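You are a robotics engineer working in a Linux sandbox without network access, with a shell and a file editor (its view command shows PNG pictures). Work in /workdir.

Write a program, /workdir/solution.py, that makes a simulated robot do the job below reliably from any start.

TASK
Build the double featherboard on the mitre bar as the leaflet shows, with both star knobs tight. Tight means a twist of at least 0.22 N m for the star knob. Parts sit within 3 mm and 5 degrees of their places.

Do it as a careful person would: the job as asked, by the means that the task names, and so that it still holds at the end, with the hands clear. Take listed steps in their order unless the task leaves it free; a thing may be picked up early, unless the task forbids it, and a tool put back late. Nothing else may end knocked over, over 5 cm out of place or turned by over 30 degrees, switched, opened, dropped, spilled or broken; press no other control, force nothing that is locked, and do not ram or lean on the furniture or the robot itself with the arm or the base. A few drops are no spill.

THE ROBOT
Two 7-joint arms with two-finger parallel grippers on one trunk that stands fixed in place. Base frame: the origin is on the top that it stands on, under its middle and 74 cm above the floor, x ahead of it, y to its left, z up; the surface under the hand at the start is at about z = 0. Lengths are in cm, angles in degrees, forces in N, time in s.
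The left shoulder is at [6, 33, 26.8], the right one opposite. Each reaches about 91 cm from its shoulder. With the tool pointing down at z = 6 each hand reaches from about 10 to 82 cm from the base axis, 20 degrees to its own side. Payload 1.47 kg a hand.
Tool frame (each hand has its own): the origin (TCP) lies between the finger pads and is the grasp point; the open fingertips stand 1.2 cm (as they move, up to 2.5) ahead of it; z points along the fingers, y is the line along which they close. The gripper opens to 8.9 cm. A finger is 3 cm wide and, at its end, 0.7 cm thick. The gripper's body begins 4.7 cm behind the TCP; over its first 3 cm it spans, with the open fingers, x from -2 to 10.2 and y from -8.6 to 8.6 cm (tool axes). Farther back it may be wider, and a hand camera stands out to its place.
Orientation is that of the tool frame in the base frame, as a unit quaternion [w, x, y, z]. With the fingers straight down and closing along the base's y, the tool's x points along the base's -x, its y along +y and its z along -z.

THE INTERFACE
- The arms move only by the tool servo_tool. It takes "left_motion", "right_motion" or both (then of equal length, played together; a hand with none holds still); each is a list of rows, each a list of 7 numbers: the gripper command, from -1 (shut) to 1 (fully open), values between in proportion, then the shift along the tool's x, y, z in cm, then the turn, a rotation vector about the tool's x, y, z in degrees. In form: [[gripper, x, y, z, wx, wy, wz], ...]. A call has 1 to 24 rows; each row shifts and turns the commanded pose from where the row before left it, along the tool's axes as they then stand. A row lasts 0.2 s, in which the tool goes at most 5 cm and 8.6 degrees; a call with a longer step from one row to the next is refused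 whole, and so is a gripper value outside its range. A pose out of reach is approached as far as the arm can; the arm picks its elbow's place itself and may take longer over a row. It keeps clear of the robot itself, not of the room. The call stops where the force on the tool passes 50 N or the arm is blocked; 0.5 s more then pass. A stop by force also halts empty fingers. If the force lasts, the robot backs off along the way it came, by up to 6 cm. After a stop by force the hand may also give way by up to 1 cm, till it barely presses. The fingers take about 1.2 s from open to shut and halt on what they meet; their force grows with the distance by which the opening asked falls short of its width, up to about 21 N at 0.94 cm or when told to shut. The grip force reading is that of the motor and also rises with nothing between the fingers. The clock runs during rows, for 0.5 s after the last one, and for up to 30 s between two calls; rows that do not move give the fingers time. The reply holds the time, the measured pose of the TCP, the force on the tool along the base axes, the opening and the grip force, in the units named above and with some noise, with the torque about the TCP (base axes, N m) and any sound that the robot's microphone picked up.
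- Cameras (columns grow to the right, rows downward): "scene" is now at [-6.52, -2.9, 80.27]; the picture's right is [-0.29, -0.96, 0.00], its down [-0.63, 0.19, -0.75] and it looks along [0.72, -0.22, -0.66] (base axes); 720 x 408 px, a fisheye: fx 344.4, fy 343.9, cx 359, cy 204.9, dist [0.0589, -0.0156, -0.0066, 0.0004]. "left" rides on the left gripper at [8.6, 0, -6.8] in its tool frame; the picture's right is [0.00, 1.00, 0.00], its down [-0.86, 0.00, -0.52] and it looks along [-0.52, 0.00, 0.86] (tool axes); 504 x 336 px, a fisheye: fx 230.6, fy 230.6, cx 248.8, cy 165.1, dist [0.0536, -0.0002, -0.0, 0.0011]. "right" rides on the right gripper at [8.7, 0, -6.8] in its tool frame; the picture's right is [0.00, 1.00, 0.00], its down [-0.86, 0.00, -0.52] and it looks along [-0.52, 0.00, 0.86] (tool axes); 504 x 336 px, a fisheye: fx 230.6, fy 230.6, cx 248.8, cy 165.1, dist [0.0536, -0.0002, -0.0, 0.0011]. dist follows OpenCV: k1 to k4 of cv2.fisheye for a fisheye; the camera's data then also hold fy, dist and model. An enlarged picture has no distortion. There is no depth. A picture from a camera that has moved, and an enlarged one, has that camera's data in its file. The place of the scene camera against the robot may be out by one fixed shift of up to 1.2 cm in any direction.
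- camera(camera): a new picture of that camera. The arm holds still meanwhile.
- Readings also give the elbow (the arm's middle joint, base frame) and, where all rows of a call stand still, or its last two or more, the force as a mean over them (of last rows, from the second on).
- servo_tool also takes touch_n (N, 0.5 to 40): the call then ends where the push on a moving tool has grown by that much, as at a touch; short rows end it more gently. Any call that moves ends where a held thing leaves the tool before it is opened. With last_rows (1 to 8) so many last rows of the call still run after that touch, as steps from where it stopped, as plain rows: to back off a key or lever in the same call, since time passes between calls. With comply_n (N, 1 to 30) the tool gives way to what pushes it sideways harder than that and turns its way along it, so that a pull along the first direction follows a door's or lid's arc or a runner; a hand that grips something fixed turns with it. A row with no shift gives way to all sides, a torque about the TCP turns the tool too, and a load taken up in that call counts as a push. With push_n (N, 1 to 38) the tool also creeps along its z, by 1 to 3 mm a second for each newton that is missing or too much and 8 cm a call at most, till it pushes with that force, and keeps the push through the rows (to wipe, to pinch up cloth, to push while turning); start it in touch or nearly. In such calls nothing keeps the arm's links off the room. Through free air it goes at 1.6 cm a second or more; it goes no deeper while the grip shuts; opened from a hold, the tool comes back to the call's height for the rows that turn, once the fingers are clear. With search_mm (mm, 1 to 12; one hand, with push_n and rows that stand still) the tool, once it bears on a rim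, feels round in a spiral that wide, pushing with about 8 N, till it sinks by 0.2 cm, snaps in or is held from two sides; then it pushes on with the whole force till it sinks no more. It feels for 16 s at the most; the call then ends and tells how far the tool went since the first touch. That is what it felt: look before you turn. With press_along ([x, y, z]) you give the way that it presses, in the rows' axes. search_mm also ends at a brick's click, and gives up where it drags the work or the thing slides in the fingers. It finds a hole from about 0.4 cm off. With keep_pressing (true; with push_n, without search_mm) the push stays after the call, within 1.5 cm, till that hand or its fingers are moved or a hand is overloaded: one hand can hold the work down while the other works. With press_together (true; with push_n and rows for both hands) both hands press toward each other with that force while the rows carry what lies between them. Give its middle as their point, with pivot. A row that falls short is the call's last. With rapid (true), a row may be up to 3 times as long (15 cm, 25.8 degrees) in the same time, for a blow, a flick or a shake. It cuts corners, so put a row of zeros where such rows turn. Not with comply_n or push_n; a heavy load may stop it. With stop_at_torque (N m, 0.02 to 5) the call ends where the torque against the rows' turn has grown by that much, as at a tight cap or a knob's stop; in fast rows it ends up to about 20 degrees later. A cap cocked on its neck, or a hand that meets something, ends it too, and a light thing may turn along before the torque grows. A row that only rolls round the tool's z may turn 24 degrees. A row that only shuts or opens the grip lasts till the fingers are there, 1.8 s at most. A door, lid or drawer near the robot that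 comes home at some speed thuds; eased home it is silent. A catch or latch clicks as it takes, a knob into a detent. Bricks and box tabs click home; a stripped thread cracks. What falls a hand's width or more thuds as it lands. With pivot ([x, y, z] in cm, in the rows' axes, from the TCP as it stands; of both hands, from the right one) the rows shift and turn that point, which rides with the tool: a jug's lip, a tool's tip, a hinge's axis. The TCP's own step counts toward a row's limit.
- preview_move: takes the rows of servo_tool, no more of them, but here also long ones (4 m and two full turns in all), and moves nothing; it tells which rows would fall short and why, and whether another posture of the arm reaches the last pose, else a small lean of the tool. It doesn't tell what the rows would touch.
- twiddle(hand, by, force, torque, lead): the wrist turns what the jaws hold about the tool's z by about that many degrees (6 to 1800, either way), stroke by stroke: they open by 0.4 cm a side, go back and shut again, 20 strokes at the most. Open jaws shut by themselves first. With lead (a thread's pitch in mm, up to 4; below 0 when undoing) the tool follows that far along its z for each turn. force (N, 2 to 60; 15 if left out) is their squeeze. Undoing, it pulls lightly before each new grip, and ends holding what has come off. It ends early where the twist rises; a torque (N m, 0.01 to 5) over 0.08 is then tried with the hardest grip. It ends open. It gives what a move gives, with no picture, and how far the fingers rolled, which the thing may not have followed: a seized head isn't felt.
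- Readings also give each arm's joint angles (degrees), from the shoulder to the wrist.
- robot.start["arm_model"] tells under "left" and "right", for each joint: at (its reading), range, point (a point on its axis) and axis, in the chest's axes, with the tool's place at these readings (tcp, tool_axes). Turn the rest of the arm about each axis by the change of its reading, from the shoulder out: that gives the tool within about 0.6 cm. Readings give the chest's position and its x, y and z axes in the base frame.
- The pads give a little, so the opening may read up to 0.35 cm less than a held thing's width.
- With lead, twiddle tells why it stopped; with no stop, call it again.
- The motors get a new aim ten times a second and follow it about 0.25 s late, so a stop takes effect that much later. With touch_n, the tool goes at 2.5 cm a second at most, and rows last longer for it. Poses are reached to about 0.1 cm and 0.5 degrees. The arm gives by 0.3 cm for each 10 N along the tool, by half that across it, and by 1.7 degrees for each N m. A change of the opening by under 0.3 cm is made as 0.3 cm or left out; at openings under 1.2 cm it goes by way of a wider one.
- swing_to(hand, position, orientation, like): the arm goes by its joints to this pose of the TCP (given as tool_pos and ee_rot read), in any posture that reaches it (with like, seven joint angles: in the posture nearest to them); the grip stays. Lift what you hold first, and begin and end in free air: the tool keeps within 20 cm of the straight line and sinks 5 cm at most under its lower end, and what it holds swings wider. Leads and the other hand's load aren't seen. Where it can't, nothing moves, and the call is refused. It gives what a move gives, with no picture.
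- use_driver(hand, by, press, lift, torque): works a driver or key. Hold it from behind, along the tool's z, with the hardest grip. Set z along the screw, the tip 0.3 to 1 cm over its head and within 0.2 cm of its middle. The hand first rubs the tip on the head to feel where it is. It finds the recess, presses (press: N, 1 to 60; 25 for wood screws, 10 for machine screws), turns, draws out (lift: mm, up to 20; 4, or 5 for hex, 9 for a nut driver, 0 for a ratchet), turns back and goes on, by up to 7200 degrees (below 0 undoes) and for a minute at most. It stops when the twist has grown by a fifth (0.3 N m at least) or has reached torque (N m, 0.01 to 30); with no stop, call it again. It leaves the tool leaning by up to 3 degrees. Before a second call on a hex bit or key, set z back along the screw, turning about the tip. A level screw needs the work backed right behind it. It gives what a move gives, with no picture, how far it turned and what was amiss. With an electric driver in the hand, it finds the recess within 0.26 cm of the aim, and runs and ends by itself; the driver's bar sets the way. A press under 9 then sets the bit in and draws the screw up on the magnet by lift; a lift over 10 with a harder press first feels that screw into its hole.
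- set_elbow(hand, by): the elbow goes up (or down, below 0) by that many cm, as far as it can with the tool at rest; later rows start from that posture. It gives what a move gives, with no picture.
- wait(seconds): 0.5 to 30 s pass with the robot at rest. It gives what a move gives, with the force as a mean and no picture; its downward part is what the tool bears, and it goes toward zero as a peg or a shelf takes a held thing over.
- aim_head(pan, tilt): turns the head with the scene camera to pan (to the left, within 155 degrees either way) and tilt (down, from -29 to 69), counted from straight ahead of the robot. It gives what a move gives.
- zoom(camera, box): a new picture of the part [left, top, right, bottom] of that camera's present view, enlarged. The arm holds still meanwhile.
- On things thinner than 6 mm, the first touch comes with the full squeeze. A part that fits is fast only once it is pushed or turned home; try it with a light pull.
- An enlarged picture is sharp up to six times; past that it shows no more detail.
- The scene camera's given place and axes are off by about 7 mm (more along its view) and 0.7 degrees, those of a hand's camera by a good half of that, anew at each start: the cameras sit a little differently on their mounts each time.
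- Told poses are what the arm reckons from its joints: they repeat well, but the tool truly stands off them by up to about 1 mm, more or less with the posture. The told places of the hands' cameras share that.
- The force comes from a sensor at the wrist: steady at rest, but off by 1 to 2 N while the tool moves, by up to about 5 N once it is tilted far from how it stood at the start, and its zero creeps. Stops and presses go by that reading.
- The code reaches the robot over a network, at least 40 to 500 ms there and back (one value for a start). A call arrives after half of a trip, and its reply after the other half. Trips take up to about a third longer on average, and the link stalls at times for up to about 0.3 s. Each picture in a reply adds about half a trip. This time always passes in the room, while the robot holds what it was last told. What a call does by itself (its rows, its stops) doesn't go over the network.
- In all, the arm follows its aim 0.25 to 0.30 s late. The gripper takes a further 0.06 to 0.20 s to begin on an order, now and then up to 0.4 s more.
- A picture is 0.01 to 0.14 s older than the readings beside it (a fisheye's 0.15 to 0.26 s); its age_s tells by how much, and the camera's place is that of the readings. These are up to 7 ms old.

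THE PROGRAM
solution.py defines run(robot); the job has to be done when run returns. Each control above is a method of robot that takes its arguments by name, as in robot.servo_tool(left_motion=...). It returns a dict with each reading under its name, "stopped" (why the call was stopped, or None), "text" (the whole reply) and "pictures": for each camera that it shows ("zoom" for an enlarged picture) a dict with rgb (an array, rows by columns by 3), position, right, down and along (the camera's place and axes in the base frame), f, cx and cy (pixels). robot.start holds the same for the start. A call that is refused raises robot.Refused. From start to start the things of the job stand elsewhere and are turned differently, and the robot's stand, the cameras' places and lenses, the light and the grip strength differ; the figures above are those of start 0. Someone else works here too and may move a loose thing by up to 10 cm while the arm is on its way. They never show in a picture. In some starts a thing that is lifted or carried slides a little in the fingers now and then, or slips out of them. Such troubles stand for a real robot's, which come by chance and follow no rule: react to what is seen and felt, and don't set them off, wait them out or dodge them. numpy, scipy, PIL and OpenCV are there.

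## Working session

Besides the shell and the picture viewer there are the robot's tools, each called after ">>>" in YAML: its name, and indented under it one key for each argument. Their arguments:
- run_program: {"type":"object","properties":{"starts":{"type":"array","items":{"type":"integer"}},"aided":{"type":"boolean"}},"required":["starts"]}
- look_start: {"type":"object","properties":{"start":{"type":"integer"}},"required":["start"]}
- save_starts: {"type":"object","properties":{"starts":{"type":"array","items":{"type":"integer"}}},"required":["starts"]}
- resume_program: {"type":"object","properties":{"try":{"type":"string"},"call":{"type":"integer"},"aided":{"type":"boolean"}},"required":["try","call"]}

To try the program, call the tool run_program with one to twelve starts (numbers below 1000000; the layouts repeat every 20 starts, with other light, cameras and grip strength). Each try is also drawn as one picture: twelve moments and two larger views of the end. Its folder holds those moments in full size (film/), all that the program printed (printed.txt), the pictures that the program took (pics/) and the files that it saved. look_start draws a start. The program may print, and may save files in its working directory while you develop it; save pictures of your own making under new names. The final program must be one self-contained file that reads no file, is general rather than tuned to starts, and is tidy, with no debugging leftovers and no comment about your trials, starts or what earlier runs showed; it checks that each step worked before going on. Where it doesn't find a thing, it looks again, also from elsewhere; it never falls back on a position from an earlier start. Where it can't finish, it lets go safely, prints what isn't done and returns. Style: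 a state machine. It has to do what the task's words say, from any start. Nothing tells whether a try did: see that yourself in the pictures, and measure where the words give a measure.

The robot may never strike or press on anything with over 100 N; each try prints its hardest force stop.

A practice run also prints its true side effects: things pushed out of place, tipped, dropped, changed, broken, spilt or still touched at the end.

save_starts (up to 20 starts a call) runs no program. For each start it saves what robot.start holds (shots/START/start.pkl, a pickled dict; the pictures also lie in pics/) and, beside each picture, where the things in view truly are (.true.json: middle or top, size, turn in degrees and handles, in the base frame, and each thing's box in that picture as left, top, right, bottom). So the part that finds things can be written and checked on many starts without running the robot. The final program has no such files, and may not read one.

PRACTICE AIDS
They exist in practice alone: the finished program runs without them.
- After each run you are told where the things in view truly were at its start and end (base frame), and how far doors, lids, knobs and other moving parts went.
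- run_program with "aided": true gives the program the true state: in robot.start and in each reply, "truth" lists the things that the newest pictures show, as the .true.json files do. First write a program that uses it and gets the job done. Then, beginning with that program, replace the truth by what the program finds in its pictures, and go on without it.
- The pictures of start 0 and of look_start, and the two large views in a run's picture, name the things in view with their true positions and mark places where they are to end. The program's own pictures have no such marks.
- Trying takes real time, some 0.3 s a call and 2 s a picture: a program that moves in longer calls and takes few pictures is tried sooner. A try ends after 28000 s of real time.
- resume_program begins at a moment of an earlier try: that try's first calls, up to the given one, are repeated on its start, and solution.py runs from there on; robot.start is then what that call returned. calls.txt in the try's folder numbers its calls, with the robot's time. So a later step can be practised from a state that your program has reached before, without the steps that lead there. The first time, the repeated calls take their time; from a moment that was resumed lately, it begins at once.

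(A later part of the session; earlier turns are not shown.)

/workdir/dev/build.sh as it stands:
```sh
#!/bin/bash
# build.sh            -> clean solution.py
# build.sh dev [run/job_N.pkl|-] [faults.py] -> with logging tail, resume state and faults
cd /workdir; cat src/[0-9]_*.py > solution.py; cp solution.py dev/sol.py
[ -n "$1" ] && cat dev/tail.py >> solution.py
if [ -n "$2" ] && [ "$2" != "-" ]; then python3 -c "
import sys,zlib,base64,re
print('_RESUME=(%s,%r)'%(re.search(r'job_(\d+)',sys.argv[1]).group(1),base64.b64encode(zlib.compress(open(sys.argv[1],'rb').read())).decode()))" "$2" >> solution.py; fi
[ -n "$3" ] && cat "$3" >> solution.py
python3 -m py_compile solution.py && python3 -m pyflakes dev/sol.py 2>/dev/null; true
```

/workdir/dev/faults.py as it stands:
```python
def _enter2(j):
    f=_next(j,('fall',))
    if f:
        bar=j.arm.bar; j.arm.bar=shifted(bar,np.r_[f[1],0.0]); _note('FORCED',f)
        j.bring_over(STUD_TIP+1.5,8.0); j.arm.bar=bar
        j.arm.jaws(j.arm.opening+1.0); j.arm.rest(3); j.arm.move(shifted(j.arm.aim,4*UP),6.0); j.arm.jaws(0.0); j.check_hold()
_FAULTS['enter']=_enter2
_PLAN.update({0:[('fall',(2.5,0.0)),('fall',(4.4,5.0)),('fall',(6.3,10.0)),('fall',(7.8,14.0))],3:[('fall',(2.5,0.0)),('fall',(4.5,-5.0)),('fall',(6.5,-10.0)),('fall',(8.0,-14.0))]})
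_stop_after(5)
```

View /workdir/runs/037_start6317/film.png

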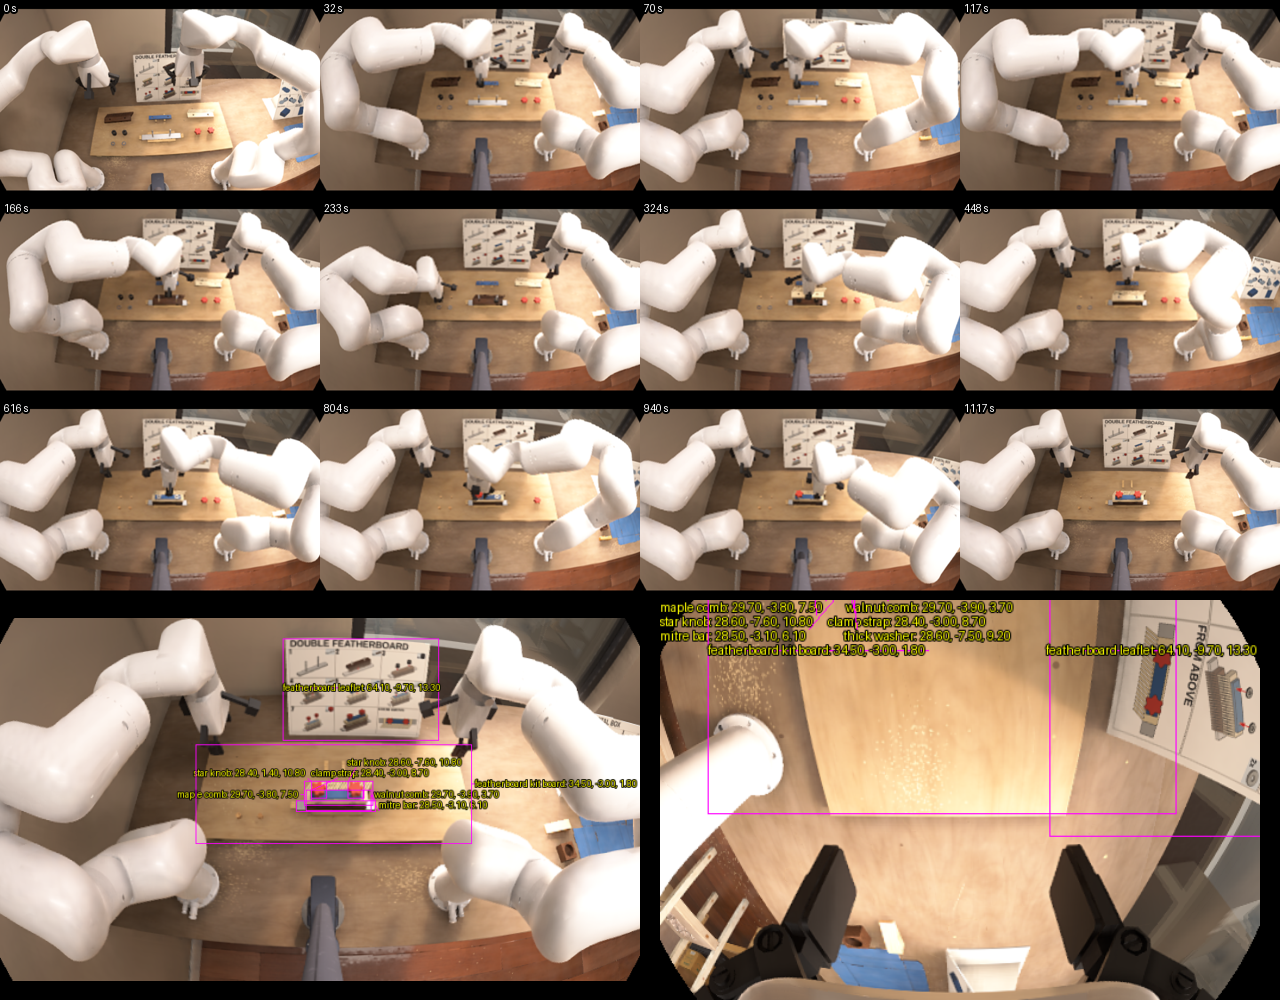

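```bash
cd /workdir && cat dev/util.py; cat dev/sheet.py | head -30; ls runs/037_start6317/pics | grep png | tr '\n' ' '; cat runs/037_start6317/pics/008_zoom.json; cat dev/tail.py
```

```text
import json,glob,sys,numpy as np,cv2
from PIL import Image
sys.path.insert(0,'/workdir/dev')
from sol import *
np.set_printoptions(precision=3,suppress=True,linewidth=160)
def load(f):
    f=f[:-4] if f.endswith('.png') else f
    d=json.load(open(f+'.json')); d['rgb']=np.array(Image.open(f+'.png').convert('RGB')); return d
def draw(view,items,sc=1.0,crop=False,gain=1.0):
    im=cv2.resize(np.clip(view.picture['rgb']*gain,0,255).astype(np.uint8),None,fx=sc,fy=sc,interpolation=cv2.INTER_CUBIC)
    for kind,place in items:
        _,uv,_=view.edges(kind,place)
        for u in (uv+.5)*sc-.5:
            if 0<=u[0]<im.shape[1]-1 and 0<=u[1]<im.shape[0]-1: cv2.circle(im,(int(u[0]*16),int(u[1]*16)),10,(0,255,0),-1,cv2.LINE_AA,4)
    return im
def sheet(ims,cols,out='/workdir/pics/a.png'):
    h=max(i.shape[0] for i in ims); w=max(i.shape[1] for i in ims); W=np.zeros((h*((len(ims)+cols-1)//cols),w*cols,3),np.uint8)
    for k,i in enumerate(ims): W[(k//cols)*h:(k//cols)*h+i.shape[0],(k%cols)*w:(k%cols)*w+i.shape[1]]=i
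    Image.fromarray(W).save(out)
def P(p): return np.r_[p[:3,3],turn_of(p)]
import pickle,re
class Run:
    def __init__(s,name):
        s.R=glob.glob('/workdir/runs/'+name+'*')[0]+'/'
        calls=[int(l.split()[0]) for l in open(s.R+'trace.txt') if re.match(r'\d+ zoom',l)]
        files=sorted(glob.glob(s.R+'pics/*_zoom.png'),key=lambda f:int(f.split('/')[-1].split('_')[0]))
        s.file=dict(zip(calls,files[-len(calls):])); s.S=pickle.load(open(s.R+'state.pkl','rb'))
        s.side={int(l.split()[0]):re.search(r"'camera': '(\w+)'",l).group(1) for l in open(s.R+'trace.txt') if re.match(r'\d+ zoom',l)}
    def arm(s,n):
        side=s.side[n]; c=[a[side] for m,_,a,_ in s.S if a[side][2] is not None and m<=n] or [a[side] for m,_,a,_ in s.S if a[side][2] is not None]
        return c[-1]
    def view(s,n): return View(load(s.file[n]),s.arm(n)[0] if s.side[n]!='scene' else np.eye(4))
    def tool(s,n): return s.view(n).told@inverse(s.arm(n)[1])
    def notes(s,key): return [(n,th) for n,th,_,_ in s.S if th[0]==key]
import sys
from PIL import Image, ImageDraw
out=sys.argv[1]; cols=int(sys.argv[2]); sc=float(sys.argv[3]); fs=sys.argv[4:]
ims=[Image.open(f).convert('RGB') for f in fs]
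ims=[i.resize((int(i.width*sc),int(i.height*sc)),Image.LANCZOS) for i in ims]
w=max(i.width for i in ims);h=max(i.height for i in ims)
W=Image.new('RGB',(w*cols,h*((len(ims)+cols-1)//cols)))
for k,(i,f) in enumerate(zip(ims,fs)):
    ImageDraw.Draw(i).text((3,3),'/'.join(f.split('/')[-3:]).replace('pics/',''),fill=(0,255,0))
    W.paste(i,((k%cols)*w,(k//cols)*h))
W.save(out)
000_left.png 000_right.png 000_scene.png 002_scene.png 003_zoom.png 008_zoom.png 012_zoom.png 016_zoom.png 020_zoom.png 024_zoom.png 028_zoom.png 033_zoom.png 037_zoom.png 041_zoom.png 045_zoom.png 049_zoom.png 053_zoom.png 058_scene.png 059_zoom.png 060_zoom.png 061_zoom.png 066_zoom.png 071_zoom.png 077_zoom.png 082_zoom.png 090_zoom.png 103_zoom.png 104_zoom.png 108_zoom.png 114_zoom.png 119_zoom.png 127_zoom.png 139_zoom.png 140_zoom.png 145_zoom.png 150_zoom.png 155_zoom.png 162_zoom.png 175_zoom.png 176_zoom.png 182_zoom.png 187_zoom.png 192_zoom.png 197_zoom.png 204_zoom.png 210_zoom.png 215_zoom.png 220_zoom.png 226_zoom.png 231_zoom.png 236_zoom.png 242_zoom.png 259_zoom.png 265_zoom.png 269_zoom.png 274_zoom.png 280_zoom.png 285_zoom.png 290_zoom.png 302_zoom.png 303_zoom.png 307_zoom.png 314_zoom.png 318_zoom.png 323_zoom.png 328_zoom.png 334_zoom.png 339_zoom.png 344_zoom.png 356_zoom.png 357_zoom.png 362_zoom.png 368_zoom.png 373_zoom.png 378_zoom.png 382_zoom.png 389_zoom.png 400_zoom.png 401_zoom.png 405_zoom.png 410_zoom.png 415_zoom.png 422_zoom.png 432_zoom.png 433_zoom.png 439_zoom.png 444_zoom.png 449_zoom.png 453_zoom.png 460_zoom.png 486_zoom.png 487_zoom.png 491_zoom.png 496_zoom.png 500_zoom.png 507_zoom.png 524_zoom.png 542_zoom.png 559_zoom.png 585_zoom.png {"position": [24.9, -4.13, 26.8], "right": [-0.5684, 0.8228, -0.0031], "down": [0.7029, 0.4875, 0.5179], "along": [0.4276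, 0.2922, -0.8555], "f": 317.7, "cx": 342.6, "cy": 403.5, "age_s": 0.2}

# ======== DEV ONLY
import pickle as _pk, io as _io, zlib as _z, base64 as _b64, time as _time
def _fmt(x):
    if isinstance(x,np.ndarray) and x.shape==(4,4):
        r=turn_of(x) if x[2,2]>-0.3 else turn_of(pose(turn=(0,180,0))@x)
        return '<%.2f %.2f %.2f|%.1f %.1f %.1f>'%(*x[:3,3],*r)
    if isinstance(x,Sighting): return '%s%s m%.2f t%.2f'%(x.kind.name[:6],_fmt(x.place),x.match,x.tint)
    if isinstance(x,(float,np.floating)): return '%.2f'%x
    if isinstance(x,(list,tuple,np.ndarray)): return '['+' '.join(_fmt(v) for v in x)+']'
    return str(x).replace('\n',' | ')
_LOG=open('log.txt','w'); _STATE=[]; _N=[0]; _J=[None]; _print=print
def _note(*things):
    j=_J[0]
    _print('  #%d'%_N[0],*[_fmt(t) for t in things],file=_LOG,flush=True)
    _STATE.append((_N[0],[(t.kind.name,t.place,t.match) if isinstance(t,Sighting) else _fmt(t) if isinstance(t,list) else t for t in things],{a.side:(a.mount,a.camera,a.bar) for a in j.arms},j.arm and j.arm.side))
    _pk.dump(_STATE,open('state.pkl','wb'))
Job.note=lambda self,*t:_note(*t)
def print(*a,**k):
    _print('#%d'%_N[0],*a,file=_LOG,flush=True)
    if not str(a[0]).endswith('fitted'): _print(*[str(x)[:110] for x in a])
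_KINDS=[BAR,WALNUT,MAPLE,STRAP,SPACER,WASHER,KNOB]
def _enc(o):
    if isinstance(o,Kind): return ('@k',_KINDS.index(o))
    if isinstance(o,_Spy): return ('@r',)
    if isinstance(o,np.ndarray): return ('@z',o.shape) if o.size>20000 else ('@a',o.tolist())
    if isinstance(o,(np.floating,np.integer)): return o.item()
    if isinstance(o,dict): return ('@d',[(_enc(k),_enc(v)) for k,v in o.items() if k not in('truth','image','smooth','field','setbacks')])
    if isinstance(o,(list,tuple)): return [_enc(v) for v in o]
    if isinstance(o,Arm) and _enc.seen.get(id(o)): return ('@arm',o.side)
    if type(o).__name__ in ('Job','Arm','Head','Bench','View','Step','Sighting','Grasp'):
        _enc.seen[id(o)]=1; return ('@o',type(o).__name__,_enc(o.__dict__))
    return o
def _dec(o,robot,arms):
    if isinstance(o,list): return [_dec(v,robot,arms) for v in o]
    if not isinstance(o,tuple): return o
    if o[0]=='@k': return _KINDS[o[1]]
    if o[0]=='@r': return robot
    if o[0]=='@z': return np.zeros(o[1],np.uint8)
    if o[0]=='@a': return np.array(o[1])
    if o[0]=='@d': return {_dec(k,robot,arms):_dec(v,robot,arms) for k,v in o[1]}
    if o[0]=='@arm': return arms[o[1]]
    x=object.__new__(globals()[o[1]]); x.__dict__.update(_dec(o[2],robot,arms))
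    if o[1]=='Arm': arms[x.side]=x
    return x
def _wrap(owner,name,after):
    f=getattr(owner,name) if owner else globals()[name]
    def g(*a,**k):
        r=f(*a,**k); after(r,*a,**k); return r
    g.__name__=name
    if owner: setattr(owner,name,g)
    else: globals()[name]=g
_wrap(Bench,'loose_in',lambda r,*a,**k:_note('loose',k or '',r))
_wrap(Bench,'grasp_for',lambda r,*a:_note('grasp_for',r.tool,r.opening) if tilt_of(r.tool)<178 else None)
_wrap(Bench,'rest_for',lambda r,*a:_note('rest_for',r))
_wrap(None,'resting_place',lambda r,v,kind,g:_note('resting',r,[outline_match(x,kind,r) for x in v]))
_wrap(None,'fitted_place',lambda r,v,kind,p:_note('verify',inverse(p)@r.place,r.match,'absent:',[_fp(v,s.kind,_J[0].arm.bar@s.place).match for s in _J[0].bench.todo[1:2]]))
_fp=lambda v,k,p,f=fitted_place.__closure__:[c.cell_contents for c in f if getattr(c.cell_contents,'__name__','')=='fitted_place'][0](v,k,p)
_wrap(None,'held_place',lambda r,v,kind,*a:_note('held',_J[0].grip,shifted(r.place,-_J[0].sight_error),r.match,kind.name[:6],'ref' if a[-1]>0.05 else ''))
_wrap(Job,'measure_studs',lambda r,j:_note('studs',j.arm.bar))
_wrap(Job,'sink_to',lambda r,j,*a:_note('sunk',j.held()[2,3],'seat',BOARD_TOP+j.step.seat,r,j.arm.value('ft_force')))
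_wrap(Job,'calibrate',lambda r,j:_note('calibrated',j.arm.bar,j.arm.mount))
_wrap(Job,'tighten',lambda r,j:_note('tight',j.turned))
def _state(name):
    f=getattr(Job,name)
    def g(self):
        if name=='choose':
            _enc.seen={}; _pk.dump(_enc(self),open('job_%d.pkl'%_N[0],'wb'))
        _print('#%d'%_N[0],'>',name,self.bench.todo and self.kind.name if name=='choose' else '',file=_LOG,flush=True)
        hook=_FAULTS.get(name)
        return (hook and hook(self)) or f(self)
    g.__name__=name; setattr(Job,name,g)
for _n in 'find_bar survey choose search approach grasp carry enter miss lower start_thread tighten verify set_down recover finish give_up'.split(): _state(_n)
class _Spy:
    def __init__(s,r): s._r=r; s.start=r.start; s.Refused=r.Refused; s.elbow=0; s.f=open('trace.txt','w')
    def __getattr__(s,n):
        def f(**k):
            r=getattr(s._r,n)(**k); _N[0]+=1
            if 'left_elbow' in r:
                h=k.get('hand') or ('left' if 'left_motion' in k else 'right')
                s.elbow=max(s.elbow,r['left_elbow'][1]) if _N[0]>8 else 0
                _print(_N[0],n,h,r['t'],r[h+'_tool_pos'],'F',r[h+'_ft_force'],'T',r[h+'_wrist_torque'],'w',r[h+'_gripper_width'],'e',r[h+'_elbow'][1],'j4',r[h+'_joint angles'][3],'j7',r[h+'_joint angles'][6],'g',r[h+'_finger_force'],(r['stopped'] or '')[:160],[l[:200] for l in r['text'].split('\n') if not l.startswith(('t:','left_','right_','chest','head pan','stopped')) and 'joints allow' not in l] or '',file=s.f,flush=True)
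            else: _print(_N[0],n,k,file=s.f,flush=True)
            if 'truth' in r and n=='zoom': _print('   truth',[(t['name'],t['centre'],t['yaw'],t['tilt']) for t in r['truth'] if 'board' not in t['name']],file=s.f,flush=True)
            return r
        return f
_FAULTS={}; _RESUME=None
def run(robot):
    s=_Spy(robot)
    if _RESUME:
        _N[0]=_RESUME[0]; j=_dec(_pk.loads(_z.decompress(_b64.b64decode(_RESUME[1]))),s,{}); Job.find_bar=Job.choose
        for a in j.arms: a.__dict__.setdefault('bumps',0)
        j.setbacks=(Setback,s.Refused)
        j.bench.__dict__.update({k:v for k,v in Bench().__dict__.items() if k not in j.bench.__dict__})
    else: j=Job(s)
    _J[0]=j; j.run(); print('max left elbow y',s.elbow)
```

```bash
cd /workdir; R=runs/037_start6317/pics; python3 dev/sheet.py pics/a.png 4 0.62 $R/{033,037,041,045,049,053,176,182,187,192,197,204}_zoom.png; dev/build.sh dev
```

```text
(no output)
```

View /workdir/pics/a.png

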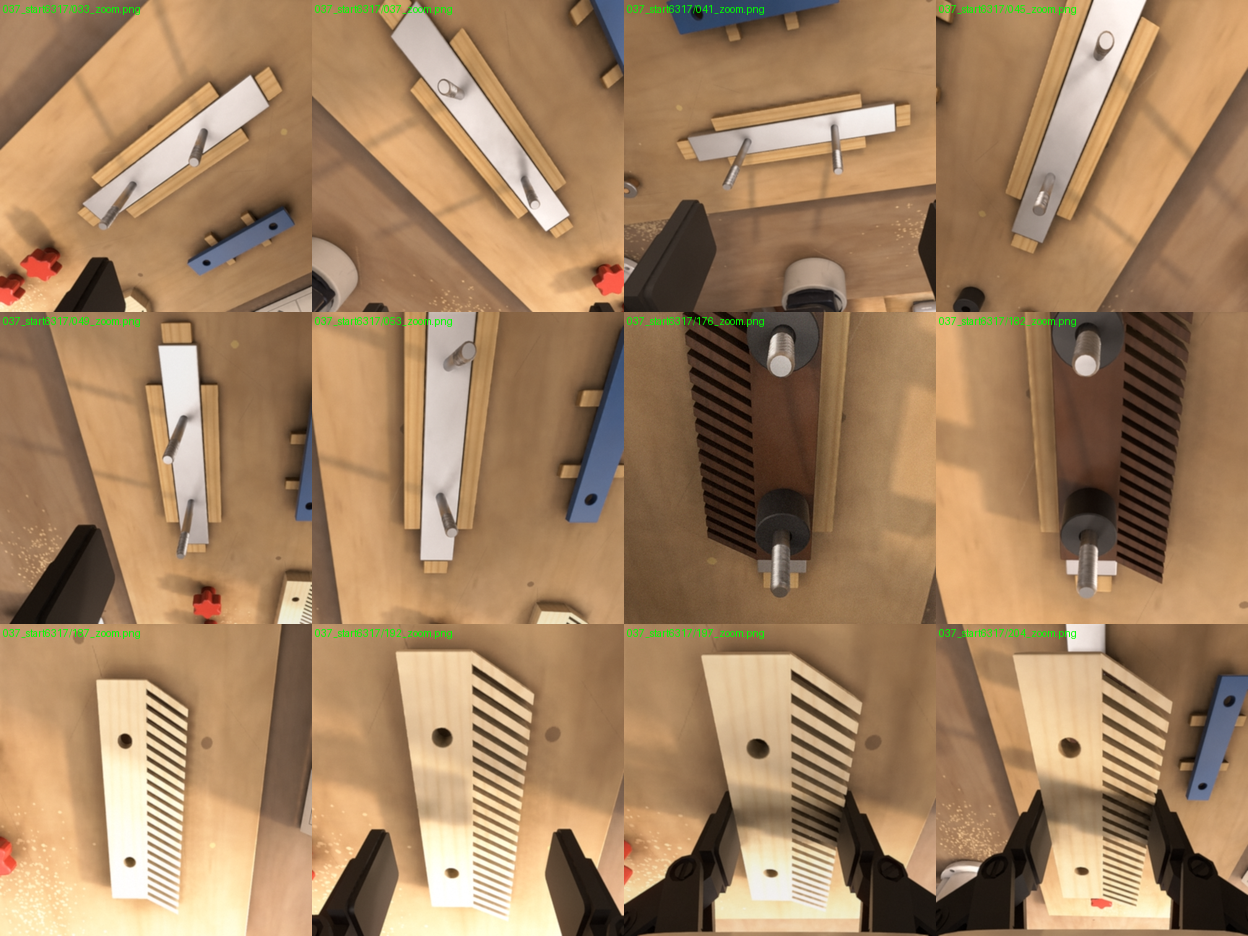

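>>> run_program:
  starts: [6317]
  aided: true

```text
start 6317: the program ran to its end; ended at 523 s after 344 calls; force stops 0; side effects: none; picture: runs/038_start6317/film.png
truly, at the start (base frame, cm): walnut comb middle [41.7, 21.3, 2.8], turned -86.0 degrees; maple comb middle [41.7, -27.8, 2.8], turned -93.0 degrees; clamp strap middle [40.5, -3.0, 3.2], turned -90.0 degrees; spacer middle [31.5, 17.0, 3.1], turned -90.0 degrees; thick washer middle [25.0, 17.0, 3.3], turned -90.0 degrees; spacer middle [31.5, 23.0, 3.1], turned -90.0 degrees; thick washer middle [25.0, 23.0, 3.3], turned -90.0 degrees; star knob middle [29.5, -23.0, 3.4], turned -90.0 degrees; star knob middle [29.5, -30.5, 3.4], turned -90.0 degrees; mitre bar middle [28.5, -3.0, 6.1], turned -90.0 degrees; featherboard kit board middle [34.5, -3.0, 1.8], turned -90.0 degrees; featherboard leaflet middle [64.1, -9.7, 13.3], turned -90.0 degrees
truly, at the end (base frame, cm): walnut comb middle [29.7, -3.7, 3.7], turned -90.0 degrees; maple comb middle [29.7, -3.6, 7.5], turned -90.0 degrees; clamp strap middle [36.8, 10.0, 2.4], turned -89.0 degrees; spacer middle [28.4, -7.3, 5.6], turned -90.0 degrees; thick washer middle [25.0, 17.0, 3.3], turned -90.0 degrees; spacer middle [28.5, 1.6, 5.6], turned -90.0 degrees; thick washer middle [25.0, 23.0, 3.3], turned -90.0 degrees; star knob middle [29.5, -23.0, 3.4], turned -90.0 degrees; star knob middle [29.5, -30.5, 3.4], turned -90.0 degrees; mitre bar middle [28.5, -2.9, 6.1], turned -90.0 degrees; featherboard kit board middle [34.5, -3.0, 1.8], turned -90.0 degrees; featherboard leaflet middle [64.1, -9.7, 13.3], turned -90.0 degrees
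the clamp strap does not go onto the studs
the right arm fell short: out of reach
the right arm fell short: out of reach
the right arm fell short: out of reach
the right arm fell short: out of reach
the right arm fell short: out of reach
the right arm fell short: out of reach
the right arm fell short: out of reach
the right arm fell short: out of reach
the right arm fell short: out of reach
the right arm fell short: out of reach
the right arm fell short: out of reach
the right arm fell short: out of reach
the right arm fell short: out of reach
the right arm fell short: out of reach
not done: clamp strap, thick washer, thick washer, star knob, star knob
max left elbow y 33.41
```

```bash
cd /workdir && cut -c1-200 runs/038_start6317/log.txt | grep -v '> ' | head -120
```

```text
  #48 loose {'fallen': True} []
  #52 studs <28.50 -2.89 2.00|0.0 0.0 0.2>
  #74 sunk 9.40 seat 2.93 False [-0.20 0.00 -0.30]
  #75 sunk 3.29 seat 2.93 False [-0.10 -0.20 -1.00]
  #76 sunk 2.96 seat 2.93 True [-0.20 -0.30 0.60]
#83 walnut comb fitted
  #84 studs <28.48 -2.90 2.00|0.0 0.0 0.2>
  #106 sunk 9.37 seat 4.53 False [0.00 -0.30 0.00]
  #107 sunk 4.93 seat 4.53 False [0.10 -0.60 -0.10]
  #108 sunk 4.55 seat 4.53 True [0.10 -0.30 0.40]
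#115 spacer fitted
  #116 studs <28.47 -2.85 2.00|0.0 0.0 0.2>
  #138 sunk 9.56 seat 4.53 False [-0.40 -0.20 0.10]
  #139 sunk 4.88 seat 4.53 False [-0.20 -0.10 -0.10]
  #140 sunk 4.57 seat 4.53 True [-0.10 -0.10 0.70]
#147 spacer fitted
  #148 studs <28.44 -2.87 2.00|0.0 0.0 0.2>
  #154 studs <28.76 -3.16 2.00|0.0 0.0 1.1>
  #176 sunk 9.93 seat 6.73 True [0.40 -0.40 -0.60]
  #181 sunk 9.38 seat 6.73 False [0.30 -0.10 -0.90]
  #182 sunk 7.18 seat 6.73 False [0.50 -3.50 0.20]
  #183 sunk 6.64 seat 6.73 True [0.10 -0.90 0.20]
#190 maple comb fitted
  #191 studs <28.83 -3.10 2.00|0.0 0.0 0.9>
  #212 sunk 10.13 seat 8.33 True [-0.50 -0.30 0.50]
  #217 sunk 10.14 seat 8.33 True [0.20 0.10 0.30]
  #222 sunk 10.17 seat 8.33 True [0.20 -0.30 0.30]
  #227 sunk 10.12 seat 8.33 True [0.40 -0.10 0.10]
  #232 sunk 10.16 seat 8.33 True [0.50 -0.50 0.40]
  #237 sunk 10.16 seat 8.33 True [0.10 -0.80 1.00]
  #242 sunk 10.15 seat 8.33 True [0.10 -0.20 0.70]
  #247 sunk 10.15 seat 8.33 True [0.50 -0.30 0.50]
#248 the clamp strap does not go onto the studs
  #250 rest_for <36.56 10.00 4.17|0.3 -0.3 89.0>
#253 the right arm fell short: out of reach
  #255 rest_for <36.56 10.00 4.17|0.3 -0.3 89.0>
#258 the right arm fell short: out of reach
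  #260 rest_for <36.56 10.00 4.17|0.3 -0.3 89.0>
#264 the right arm fell short: out of reach
  #266 rest_for <36.56 10.00 4.17|0.3 -0.3 89.0>
#270 the right arm fell short: out of reach
  #272 rest_for <36.56 10.00 4.17|0.3 -0.3 89.0>
#276 the right arm fell short: out of reach
  #278 rest_for <36.56 10.00 4.17|0.3 -0.3 89.0>
#282 the right arm fell short: out of reach
  #284 rest_for <36.56 10.00 4.17|0.3 -0.3 89.0>
#288 the right arm fell short: out of reach
  #290 rest_for <36.56 10.00 4.17|0.3 -0.3 89.0>
#294 the right arm fell short: out of reach
  #296 rest_for <36.56 10.00 4.17|0.3 -0.3 89.0>
#300 the right arm fell short: out of reach
  #302 rest_for <36.56 10.00 4.17|0.3 -0.3 89.0>
#306 the right arm fell short: out of reach
  #308 rest_for <36.56 10.00 4.17|0.3 -0.3 89.0>
#312 the right arm fell short: out of reach
  #314 rest_for <36.56 10.00 4.17|0.3 -0.3 89.0>
#318 the right arm fell short: out of reach
  #320 rest_for <36.56 10.00 4.17|0.3 -0.3 89.0>
#324 the right arm fell short: out of reach
  #326 rest_for <36.56 10.00 4.17|0.3 -0.3 89.0>
#330 the right arm fell short: out of reach
  #332 rest_for <36.56 10.00 4.17|0.3 -0.3 89.0>
#343 not done: clamp strap, thick washer, thick washer, star knob, star knob
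#343 max left elbow y 33.41
```

```bash
cd /workdir && grep -v truth runs/038_start6317/trace.txt | sed -n '255,344p' | cut -c1-210
```

```text
255 servo_tool right 407.2 [36.54, 9.7, 19.47] F [-2.4, -10.7, -6.4] T [1.0, -0.27, 0.14] w 2.4 e -19.99 j4 107.8 j7 -49.0 g 27.7  
256 servo_tool right 409.1 [36.48, 9.45, 20.72] F [-0.1, -9.5, -18.1] T [0.19, -0.01, -0.01] w 2.4 e -20.02 j4 105.0 j7 -47.9 g 27.6  
257 swing_to right 411.1 [36.61, 9.67, 19.49] F [-1.3, -7.3, -6.6] T [0.6, -0.13, 0.07] w 2.4 e -23.88 j4 107.5 j7 -36.7 g 28.3  
258 servo_tool right 412.2 [36.8, 10.1, 16.52] F [-1.0, -7.7, 4.7] T [1.41, -0.12, 0.09] w 2.4 e -23.4 j4 111.2 j7 -37.3 g 28.4  ['right hand out of reach, approached as far as the arm can: row 2 (row 2: the ar
259 servo_tool right 413.5 [36.78, 10.06, 16.52] F [-1.1, -7.5, 4.5] T [1.38, -0.14, 0.1] w 2.4 e -23.4 j4 111.3 j7 -37.3 g 27.6  
260 servo_tool right 415.1 [36.78, 10.06, 16.52] F [-1.1, -7.5, 4.5] T [1.37, -0.13, 0.1] w 2.4 e -23.4 j4 111.3 j7 -37.3 g 27.1  
261 servo_tool right 417.0 [36.62, 9.88, 17.68] F [0.4, -6.9, -5.6] T [0.91, 0.08, -0.06] w 2.4 e -23.51 j4 109.0 j7 -36.5 g 27.3  
262 servo_tool right 417.9 [36.66, 9.67, 19.74] F [1.9, -8.5, -8.6] T [0.63, 0.25, -0.1] w 2.4 e -23.8 j4 106.6 j7 -36.4 g 27.9  
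263 swing_to right 418.9 [36.72, 9.66, 19.48] F [1.0, -8.0, -6.2] T [0.69, 0.14, -0.05] w 2.4 e -23.88 j4 107.2 j7 -36.5 g 28.5  
264 servo_tool right 419.9 [36.85, 10.02, 16.55] F [0.2, -7.8, 4.6] T [1.42, 0.05, 0.07] w 2.4 e -23.4 j4 110.9 j7 -37.1 g 27.9  ['right hand out of reach, approached as far as the arm can: row 2 (row 2: the ar
265 servo_tool right 421.2 [36.84, 10.01, 16.54] F [0.2, -7.7, 4.7] T [1.41, 0.06, 0.05] w 2.4 e -23.39 j4 111.0 j7 -37.1 g 27.8  
266 servo_tool right 422.9 [36.84, 10.01, 16.54] F [0.2, -7.7, 4.5] T [1.41, 0.08, 0.05] w 2.4 e -23.39 j4 111.0 j7 -37.1 g 28.3  
267 servo_tool right 424.8 [36.71, 9.83, 17.7] F [1.1, -6.8, -5.6] T [0.91, 0.22, -0.07] w 2.4 e -23.49 j4 108.8 j7 -36.6 g 27.8  
268 servo_tool right 425.7 [36.67, 9.66, 19.7] F [2.0, -8.8, -9.4] T [0.64, 0.26, -0.12] w 2.4 e -23.81 j4 106.5 j7 -36.2 g 28.1  
269 swing_to right 426.6 [36.73, 9.6, 19.49] F [1.3, -7.3, -6.7] T [0.58, 0.18, -0.06] w 2.4 e -23.88 j4 106.9 j7 -36.3 g 27.9  
270 servo_tool right 427.7 [36.79, 10.03, 16.51] F [-0.7, -9.2, 5.1] T [1.64, -0.03, 0.06] w 2.4 e -23.5 j4 111.2 j7 -36.9 g 28.3  ['right hand out of reach, approached as far as the arm can: row 2 (row 2: the 
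271 servo_tool right 429.0 [36.79, 10.04, 16.47] F [-0.4, -8.3, 4.8] T [1.52, -0.04, 0.05] w 2.4 e -23.5 j4 111.3 j7 -36.9 g 27.8  
272 servo_tool right 430.7 [36.79, 10.04, 16.47] F [-0.4, -8.4, 4.9] T [1.52, -0.04, 0.06] w 2.4 e -23.5 j4 111.3 j7 -36.9 g 27.8  
273 servo_tool right 432.6 [36.63, 9.85, 17.65] F [0.8, -7.3, -5.6] T [0.98, 0.13, -0.08] w 2.4 e -23.51 j4 109.1 j7 -36.3 g 27.9  
274 servo_tool right 433.5 [36.64, 9.7, 19.71] F [1.4, -9.9, -9.0] T [0.79, 0.2, -0.09] w 2.4 e -23.91 j4 106.6 j7 -36.1 g 27.5  
275 swing_to right 434.4 [36.66, 9.66, 19.45] F [1.1, -8.1, -6.4] T [0.71, 0.16, -0.06] w 2.4 e -24.0 j4 107.3 j7 -36.3 g 27.9  
276 servo_tool right 435.5 [36.8, 10.02, 16.49] F [-0.1, -8.3, 4.9] T [1.51, 0.04, 0.05] w 2.4 e -23.48 j4 111.1 j7 -36.9 g 27.5  ['right hand out of reach, approached as far as the arm can: row 2 (row 2: the a
277 servo_tool right 436.8 [36.78, 10.0, 16.45] F [0.0, -8.2, 4.5] T [1.49, 0.04, 0.05] w 2.4 e -23.48 j4 111.2 j7 -36.9 g 27.7  
278 servo_tool right 438.5 [36.78, 10.0, 16.45] F [-0.1, -8.3, 4.6] T [1.5, 0.03, 0.05] w 2.4 e -23.48 j4 111.2 j7 -36.9 g 27.9  
279 servo_tool right 440.4 [36.63, 9.82, 17.64] F [1.1, -7.3, -5.7] T [0.98, 0.19, -0.09] w 2.4 e -23.59 j4 109.0 j7 -36.2 g 28.1  
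280 servo_tool right 441.3 [36.59, 9.64, 19.72] F [1.9, -8.4, -9.4] T [0.58, 0.25, -0.14] w 2.4 e -23.99 j4 106.6 j7 -35.9 g 28.3  
281 swing_to right 442.2 [36.67, 9.62, 19.48] F [1.1, -8.3, -6.4] T [0.73, 0.16, -0.06] w 2.4 e -23.99 j4 107.2 j7 -36.1 g 27.7  
282 servo_tool right 443.3 [36.75, 10.03, 16.52] F [0.0, -8.5, 4.6] T [1.53, 0.07, 0.05] w 2.4 e -23.61 j4 111.1 j7 -36.7 g 27.3  ['right hand out of reach, approached as far as the arm can: row 2 (row 2: the a
283 servo_tool right 444.6 [36.76, 10.01, 16.49] F [0.1, -8.3, 4.7] T [1.51, 0.06, 0.07] w 2.4 e -23.61 j4 111.2 j7 -36.7 g 27.7  
284 servo_tool right 446.3 [36.76, 10.01, 16.49] F [0.0, -8.3, 4.7] T [1.5, 0.06, 0.06] w 2.4 e -23.61 j4 111.2 j7 -36.7 g 28.5  
285 servo_tool right 448.1 [36.63, 9.87, 17.64] F [1.0, -7.8, -6.1] T [1.06, 0.18, -0.08] w 2.4 e -23.61 j4 108.9 j7 -36.0 g 28.1  
286 servo_tool right 449.0 [36.6, 9.68, 19.69] F [1.6, -9.3, -8.8] T [0.72, 0.21, -0.09] w 2.4 e -24.01 j4 106.7 j7 -35.9 g 27.6  
287 swing_to right 450.0 [36.64, 9.63, 19.47] F [1.2, -8.7, -6.4] T [0.8, 0.17, -0.06] w 2.4 e -24.01 j4 107.3 j7 -36.0 g 27.7  
288 servo_tool right 451.1 [36.75, 10.0, 16.48] F [-0.3, -8.6, 4.6] T [1.54, 0.0, 0.08] w 2.4 e -23.61 j4 111.2 j7 -36.5 g 28.1  ['right hand out of reach, approached as far as the arm can: row 2 (row 2: the ar
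289 servo_tool right 452.4 [36.74, 9.99, 16.48] F [-0.2, -8.5, 4.5] T [1.54, 0.01, 0.07] w 2.4 e -23.61 j4 111.2 j7 -36.6 g 28.4  
290 servo_tool right 454.0 [36.74, 9.99, 16.48] F [-0.2, -8.5, 4.5] T [1.53, 0.0, 0.08] w 2.4 e -23.61 j4 111.2 j7 -36.6 g 27.9  
291 servo_tool right 455.9 [36.62, 9.85, 17.63] F [0.8, -7.7, -5.9] T [1.04, 0.13, -0.08] w 2.4 e -23.69 j4 109.1 j7 -35.9 g 27.8  
292 servo_tool right 456.8 [36.57, 9.66, 19.71] F [2.4, -8.7, -9.3] T [0.63, 0.31, -0.13] w 2.4 e -24.0 j4 106.6 j7 -35.7 g 28.3  
293 swing_to right 457.7 [36.6, 9.63, 19.46] F [1.2, -8.3, -6.6] T [0.7, 0.17, -0.06] w 2.4 e -24.0 j4 107.1 j7 -35.8 g 28.6  
294 servo_tool right 458.8 [36.69, 10.06, 16.45] F [-0.3, -9.0, 4.8] T [1.62, -0.02, 0.08] w 2.4 e -23.39 j4 111.3 j7 -37.2 g 27.9  ['right hand out of reach, approached as far as the arm can: row 2 (row 2: the
295 servo_tool right 460.1 [36.68, 10.04, 16.44] F [-0.4, -9.1, 4.9] T [1.64, -0.02, 0.08] w 2.4 e -23.39 j4 111.3 j7 -37.2 g 27.9  
296 servo_tool right 461.8 [36.68, 10.04, 16.44] F [-0.3, -9.1, 4.9] T [1.65, 0.0, 0.08] w 2.4 e -23.39 j4 111.3 j7 -37.2 g 28.1  
297 servo_tool right 463.6 [36.6, 9.84, 17.61] F [0.7, -8.0, -5.7] T [1.1, 0.14, -0.07] w 2.4 e -23.49 j4 109.1 j7 -36.5 g 28.0  
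298 servo_tool right 464.5 [36.62, 9.7, 19.7] F [1.5, -9.7, -8.8] T [0.78, 0.2, -0.1] w 2.4 e -23.9 j4 106.7 j7 -36.3 g 27.4  
299 swing_to right 465.5 [36.61, 9.59, 19.44] F [0.7, -8.9, -6.3] T [0.79, 0.1, -0.04] w 2.4 e -23.9 j4 107.2 j7 -36.4 g 28.1  
300 servo_tool right 466.6 [36.75, 10.06, 16.43] F [-0.2, -9.1, 5.1] T [1.64, 0.03, 0.08] w 2.4 e -23.51 j4 111.2 j7 -37.0 g 28.1  ['right hand out of reach, approached as far as the arm can: row 2 (row 2: the 
301 servo_tool right 467.8 [36.74, 10.05, 16.42] F [-0.3, -9.1, 5.0] T [1.64, 0.0, 0.07] w 2.4 e -23.49 j4 111.3 j7 -37.0 g 28.0  
302 servo_tool right 469.5 [36.74, 10.05, 16.42] F [-0.3, -9.1, 5.0] T [1.65, 0.0, 0.08] w 2.4 e -23.49 j4 111.3 j7 -37.0 g 27.8  
303 servo_tool right 471.4 [36.63, 9.85, 17.63] F [0.8, -8.1, -5.7] T [1.11, 0.13, -0.08] w 2.4 e -23.49 j4 109.0 j7 -36.4 g 28.3  
304 servo_tool right 472.3 [36.61, 9.66, 19.68] F [2.1, -9.4, -9.5] T [0.73, 0.28, -0.1] w 2.4 e -23.89 j4 106.6 j7 -36.2 g 28.3  
305 swing_to right 473.2 [36.65, 9.61, 19.44] F [1.1, -8.8, -6.4] T [0.79, 0.15, -0.05] w 2.4 e -23.89 j4 107.2 j7 -36.3 g 28.1  
306 servo_tool right 474.3 [36.66, 10.05, 16.37] F [-0.4, -9.5, 5.4] T [1.71, -0.02, 0.06] w 2.4 e -23.48 j4 111.5 j7 -36.9 g 28.3  ['right hand out of reach, approached as far as the arm can: row 2 (row 2: the
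307 servo_tool right 475.6 [36.67, 10.05, 16.37] F [-0.3, -9.3, 5.4] T [1.71, -0.02, 0.05] w 2.4 e -23.48 j4 111.5 j7 -36.9 g 27.9  
308 servo_tool right 477.3 [36.67, 10.05, 16.37] F [-0.2, -9.4, 5.4] T [1.73, -0.01, 0.06] w 2.4 e -23.48 j4 111.5 j7 -36.9 g 27.9  
309 servo_tool right 479.2 [36.56, 9.89, 17.55] F [0.7, -8.5, -4.9] T [1.22, 0.11, -0.08] w 2.4 e -23.61 j4 109.3 j7 -36.2 g 28.4  
310 servo_tool right 480.3 [36.55, 9.69, 19.67] F [0.7, -11.1, -8.4] T [0.96, 0.12, -0.06] w 2.4 e -23.9 j4 106.7 j7 -36.0 g 27.9  
311 swing_to right 481.2 [36.54, 9.61, 19.44] F [1.2, -8.9, -6.0] T [0.83, 0.16, -0.07] w 2.4 e -24.0 j4 107.3 j7 -36.1 g 28.2  
312 servo_tool right 482.3 [36.76, 10.06, 16.43] F [-0.5, -9.4, 4.9] T [1.7, -0.01, 0.08] w 2.4 e -23.6 j4 111.2 j7 -36.8 g 28.0  ['right hand out of reach, approached as far as the arm can: row 2 (row 2: the a
313 servo_tool right 483.6 [36.75, 10.06, 16.41] F [-0.3, -9.4, 4.9] T [1.71, -0.01, 0.07] w 2.4 e -23.6 j4 111.3 j7 -36.8 g 28.3  
314 servo_tool right 485.2 [36.75, 10.06, 16.41] F [-0.3, -9.3, 4.9] T [1.7, 0.0, 0.07] w 2.4 e -23.6 j4 111.3 j7 -36.8 g 27.6  
315 servo_tool right 487.2 [36.6, 9.84, 17.6] F [1.1, -8.0, -5.5] T [1.12, 0.18, -0.09] w 2.4 e -23.59 j4 109.1 j7 -36.1 g 28.2  
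316 servo_tool right 488.1 [36.58, 9.69, 19.69] F [1.7, -9.5, -8.6] T [0.77, 0.23, -0.1] w 2.4 e -24.02 j4 106.7 j7 -35.9 g 28.1  
317 swing_to right 489.1 [36.58, 9.64, 19.42] F [1.4, -8.4, -5.6] T [0.79, 0.19, -0.06] w 2.4 e -24.02 j4 107.3 j7 -36.0 g 27.7  
318 servo_tool right 490.1 [36.78, 10.02, 16.4] F [0.6, -9.1, 5.4] T [1.65, 0.14, 0.03] w 2.4 e -23.61 j4 111.1 j7 -36.8 g 27.8  ['right hand out of reach, approached as far as the arm can: row 2 (row 2: the ar
319 servo_tool right 491.4 [36.77, 10.01, 16.37] F [0.6, -9.2, 5.4] T [1.67, 0.16, 0.03] w 2.4 e -23.61 j4 111.2 j7 -36.8 g 28.1  
320 servo_tool right 493.1 [36.77, 10.01, 16.37] F [0.5, -9.2, 5.4] T [1.67, 0.14, 0.03] w 2.4 e -23.61 j4 111.2 j7 -36.8 g 28.1  
321 servo_tool right 495.0 [36.61, 9.86, 17.55] F [1.8, -8.1, -5.0] T [1.14, 0.27, -0.11] w 2.4 e -23.58 j4 109.1 j7 -36.1 g 28.1  
322 servo_tool right 496.1 [36.57, 9.67, 19.68] F [0.8, -11.0, -8.7] T [0.92, 0.13, -0.08] w 2.4 e -24.0 j4 106.6 j7 -35.8 g 27.9  
323 swing_to right 497.0 [36.57, 9.61, 19.39] F [1.4, -8.9, -6.1] T [0.82, 0.19, -0.07] w 2.4 e -24.0 j4 107.3 j7 -35.9 g 28.2  
324 servo_tool right 498.1 [36.76, 10.05, 16.38] F [0.7, -9.1, 5.1] T [1.67, 0.14, 0.04] w 2.4 e -23.39 j4 111.2 j7 -37.5 g 27.4  ['right hand out of reach, approached as far as the arm can: row 2 (row 2: the a
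325 servo_tool right 499.4 [36.75, 10.04, 16.37] F [0.6, -9.3, 5.2] T [1.69, 0.13, 0.05] w 2.4 e -23.39 j4 111.3 j7 -37.5 g 27.9  
326 servo_tool right 501.0 [36.75, 10.04, 16.36] F [0.7, -9.1, 5.2] T [1.67, 0.14, 0.04] w 2.4 e -23.39 j4 111.3 j7 -37.5 g 27.7  
327 servo_tool right 502.9 [36.62, 9.87, 17.57] F [1.7, -8.4, -5.4] T [1.18, 0.3, -0.11] w 2.4 e -23.39 j4 109.0 j7 -36.8 g 27.8  
328 servo_tool right 504.0 [36.58, 9.68, 19.66] F [1.4, -10.6, -9.0] T [0.87, 0.2, -0.08] w 2.4 e -23.8 j4 106.6 j7 -36.4 g 28.3  
329 swing_to right 504.9 [36.57, 9.65, 19.4] F [1.4, -9.3, -6.3] T [0.85, 0.19, -0.08] w 2.4 e -23.91 j4 107.2 j7 -36.4 g 27.8  
330 servo_tool right 506.0 [36.76, 10.05, 16.37] F [0.0, -9.0, 5.4] T [1.65, 0.07, 0.05] w 2.4 e -23.39 j4 111.3 j7 -37.2 g 27.7  ['right hand out of reach, approached as far as the arm can: row 2 (row 2: the a
331 servo_tool right 507.3 [36.76, 10.04, 16.36] F [0.0, -9.2, 5.5] T [1.67, 0.06, 0.06] w 2.4 e -23.39 j4 111.3 j7 -37.2 g 27.9  
332 servo_tool right 509.0 [36.76, 10.04, 16.35] F [0.1, -9.2, 5.5] T [1.68, 0.08, 0.06] w 2.4 e -23.39 j4 111.3 j7 -37.2 g 27.9  
333 servo_tool right 510.9 [36.64, 9.87, 17.49] F [1.3, -8.1, -5.2] T [1.15, 0.2, -0.09] w 2.4 e -23.52 j4 109.2 j7 -36.6 g 27.7  
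334 servo_tool right 512.0 [36.57, 9.72, 19.68] F [1.2, -11.4, -9.0] T [0.96, 0.18, -0.09] w 2.4 e -23.9 j4 106.6 j7 -36.2 g 28.4  
335 swing_to right 512.9 [36.59, 9.6, 19.42] F [1.4, -8.8, -6.1] T [0.79, 0.19, -0.08] w 2.4 e -23.89 j4 107.3 j7 -36.3 g 27.9  
336 servo_tool right 514.0 [36.75, 10.11, 16.36] F [-0.2, -9.5, 5.4] T [1.73, 0.03, 0.07] w 2.4 e -23.53 j4 111.4 j7 -37.0 g 27.9  ['right hand out of reach, approached as far as the arm can: row 2 (row 2: the 
337 servo_tool right 515.3 [36.74, 10.1, 16.34] F [-0.2, -9.4, 5.5] T [1.72, 0.03, 0.07] w 2.4 e -23.53 j4 111.5 j7 -37.0 g 27.7  
338 servo_tool right 517.0 [36.74, 10.1, 16.34] F [-0.2, -9.4, 5.5] T [1.71, 0.02, 0.08] w 2.4 e -23.53 j4 111.5 j7 -37.0 g 27.7  
339 servo_tool right 517.9 [36.74, 10.1, 16.34] F [-0.2, -9.5, 5.5] T [1.74, 0.01, 0.09] w 2.4 e -23.53 j4 111.5 j7 -37.0 g 27.3  ['right hand out of reach, approached as far as the arm can: row 1 (row 1: the a
340 servo_tool right 518.7 [36.74, 10.1, 16.34] F [-0.4, -9.4, 5.5] T [1.72, -0.01, 0.08] w 2.4 e -23.53 j4 111.5 j7 -37.0 g 27.9  ['right hand out of reach, approached as far as the arm can: row 1 (row 1: the 
341 servo_tool right 520.0 [36.76, 10.11, 16.35] F [0.0, -9.3, 6.1] T [1.7, 0.06, 0.06] w 3.58 e -23.49 j4 111.6 j7 -37.0 g 0.1  ['heard: thud']
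342 servo_tool right 521.1 [36.62, 9.9, 19.28] F [0.6, -10.0, -4.0] T [1.28, 0.12, -0.03] w 3.58 e -23.89 j4 107.6 j7 -36.5 g 0.0  
343 swing_to right 523.4 [35.86, -30.23, 24.01] F [0.4, -0.4, -0.1] T [0.08, 0.06, -0.01] w 3.58 e -26.99 j4 145.6 j7 -96.6 g 0.2  
```

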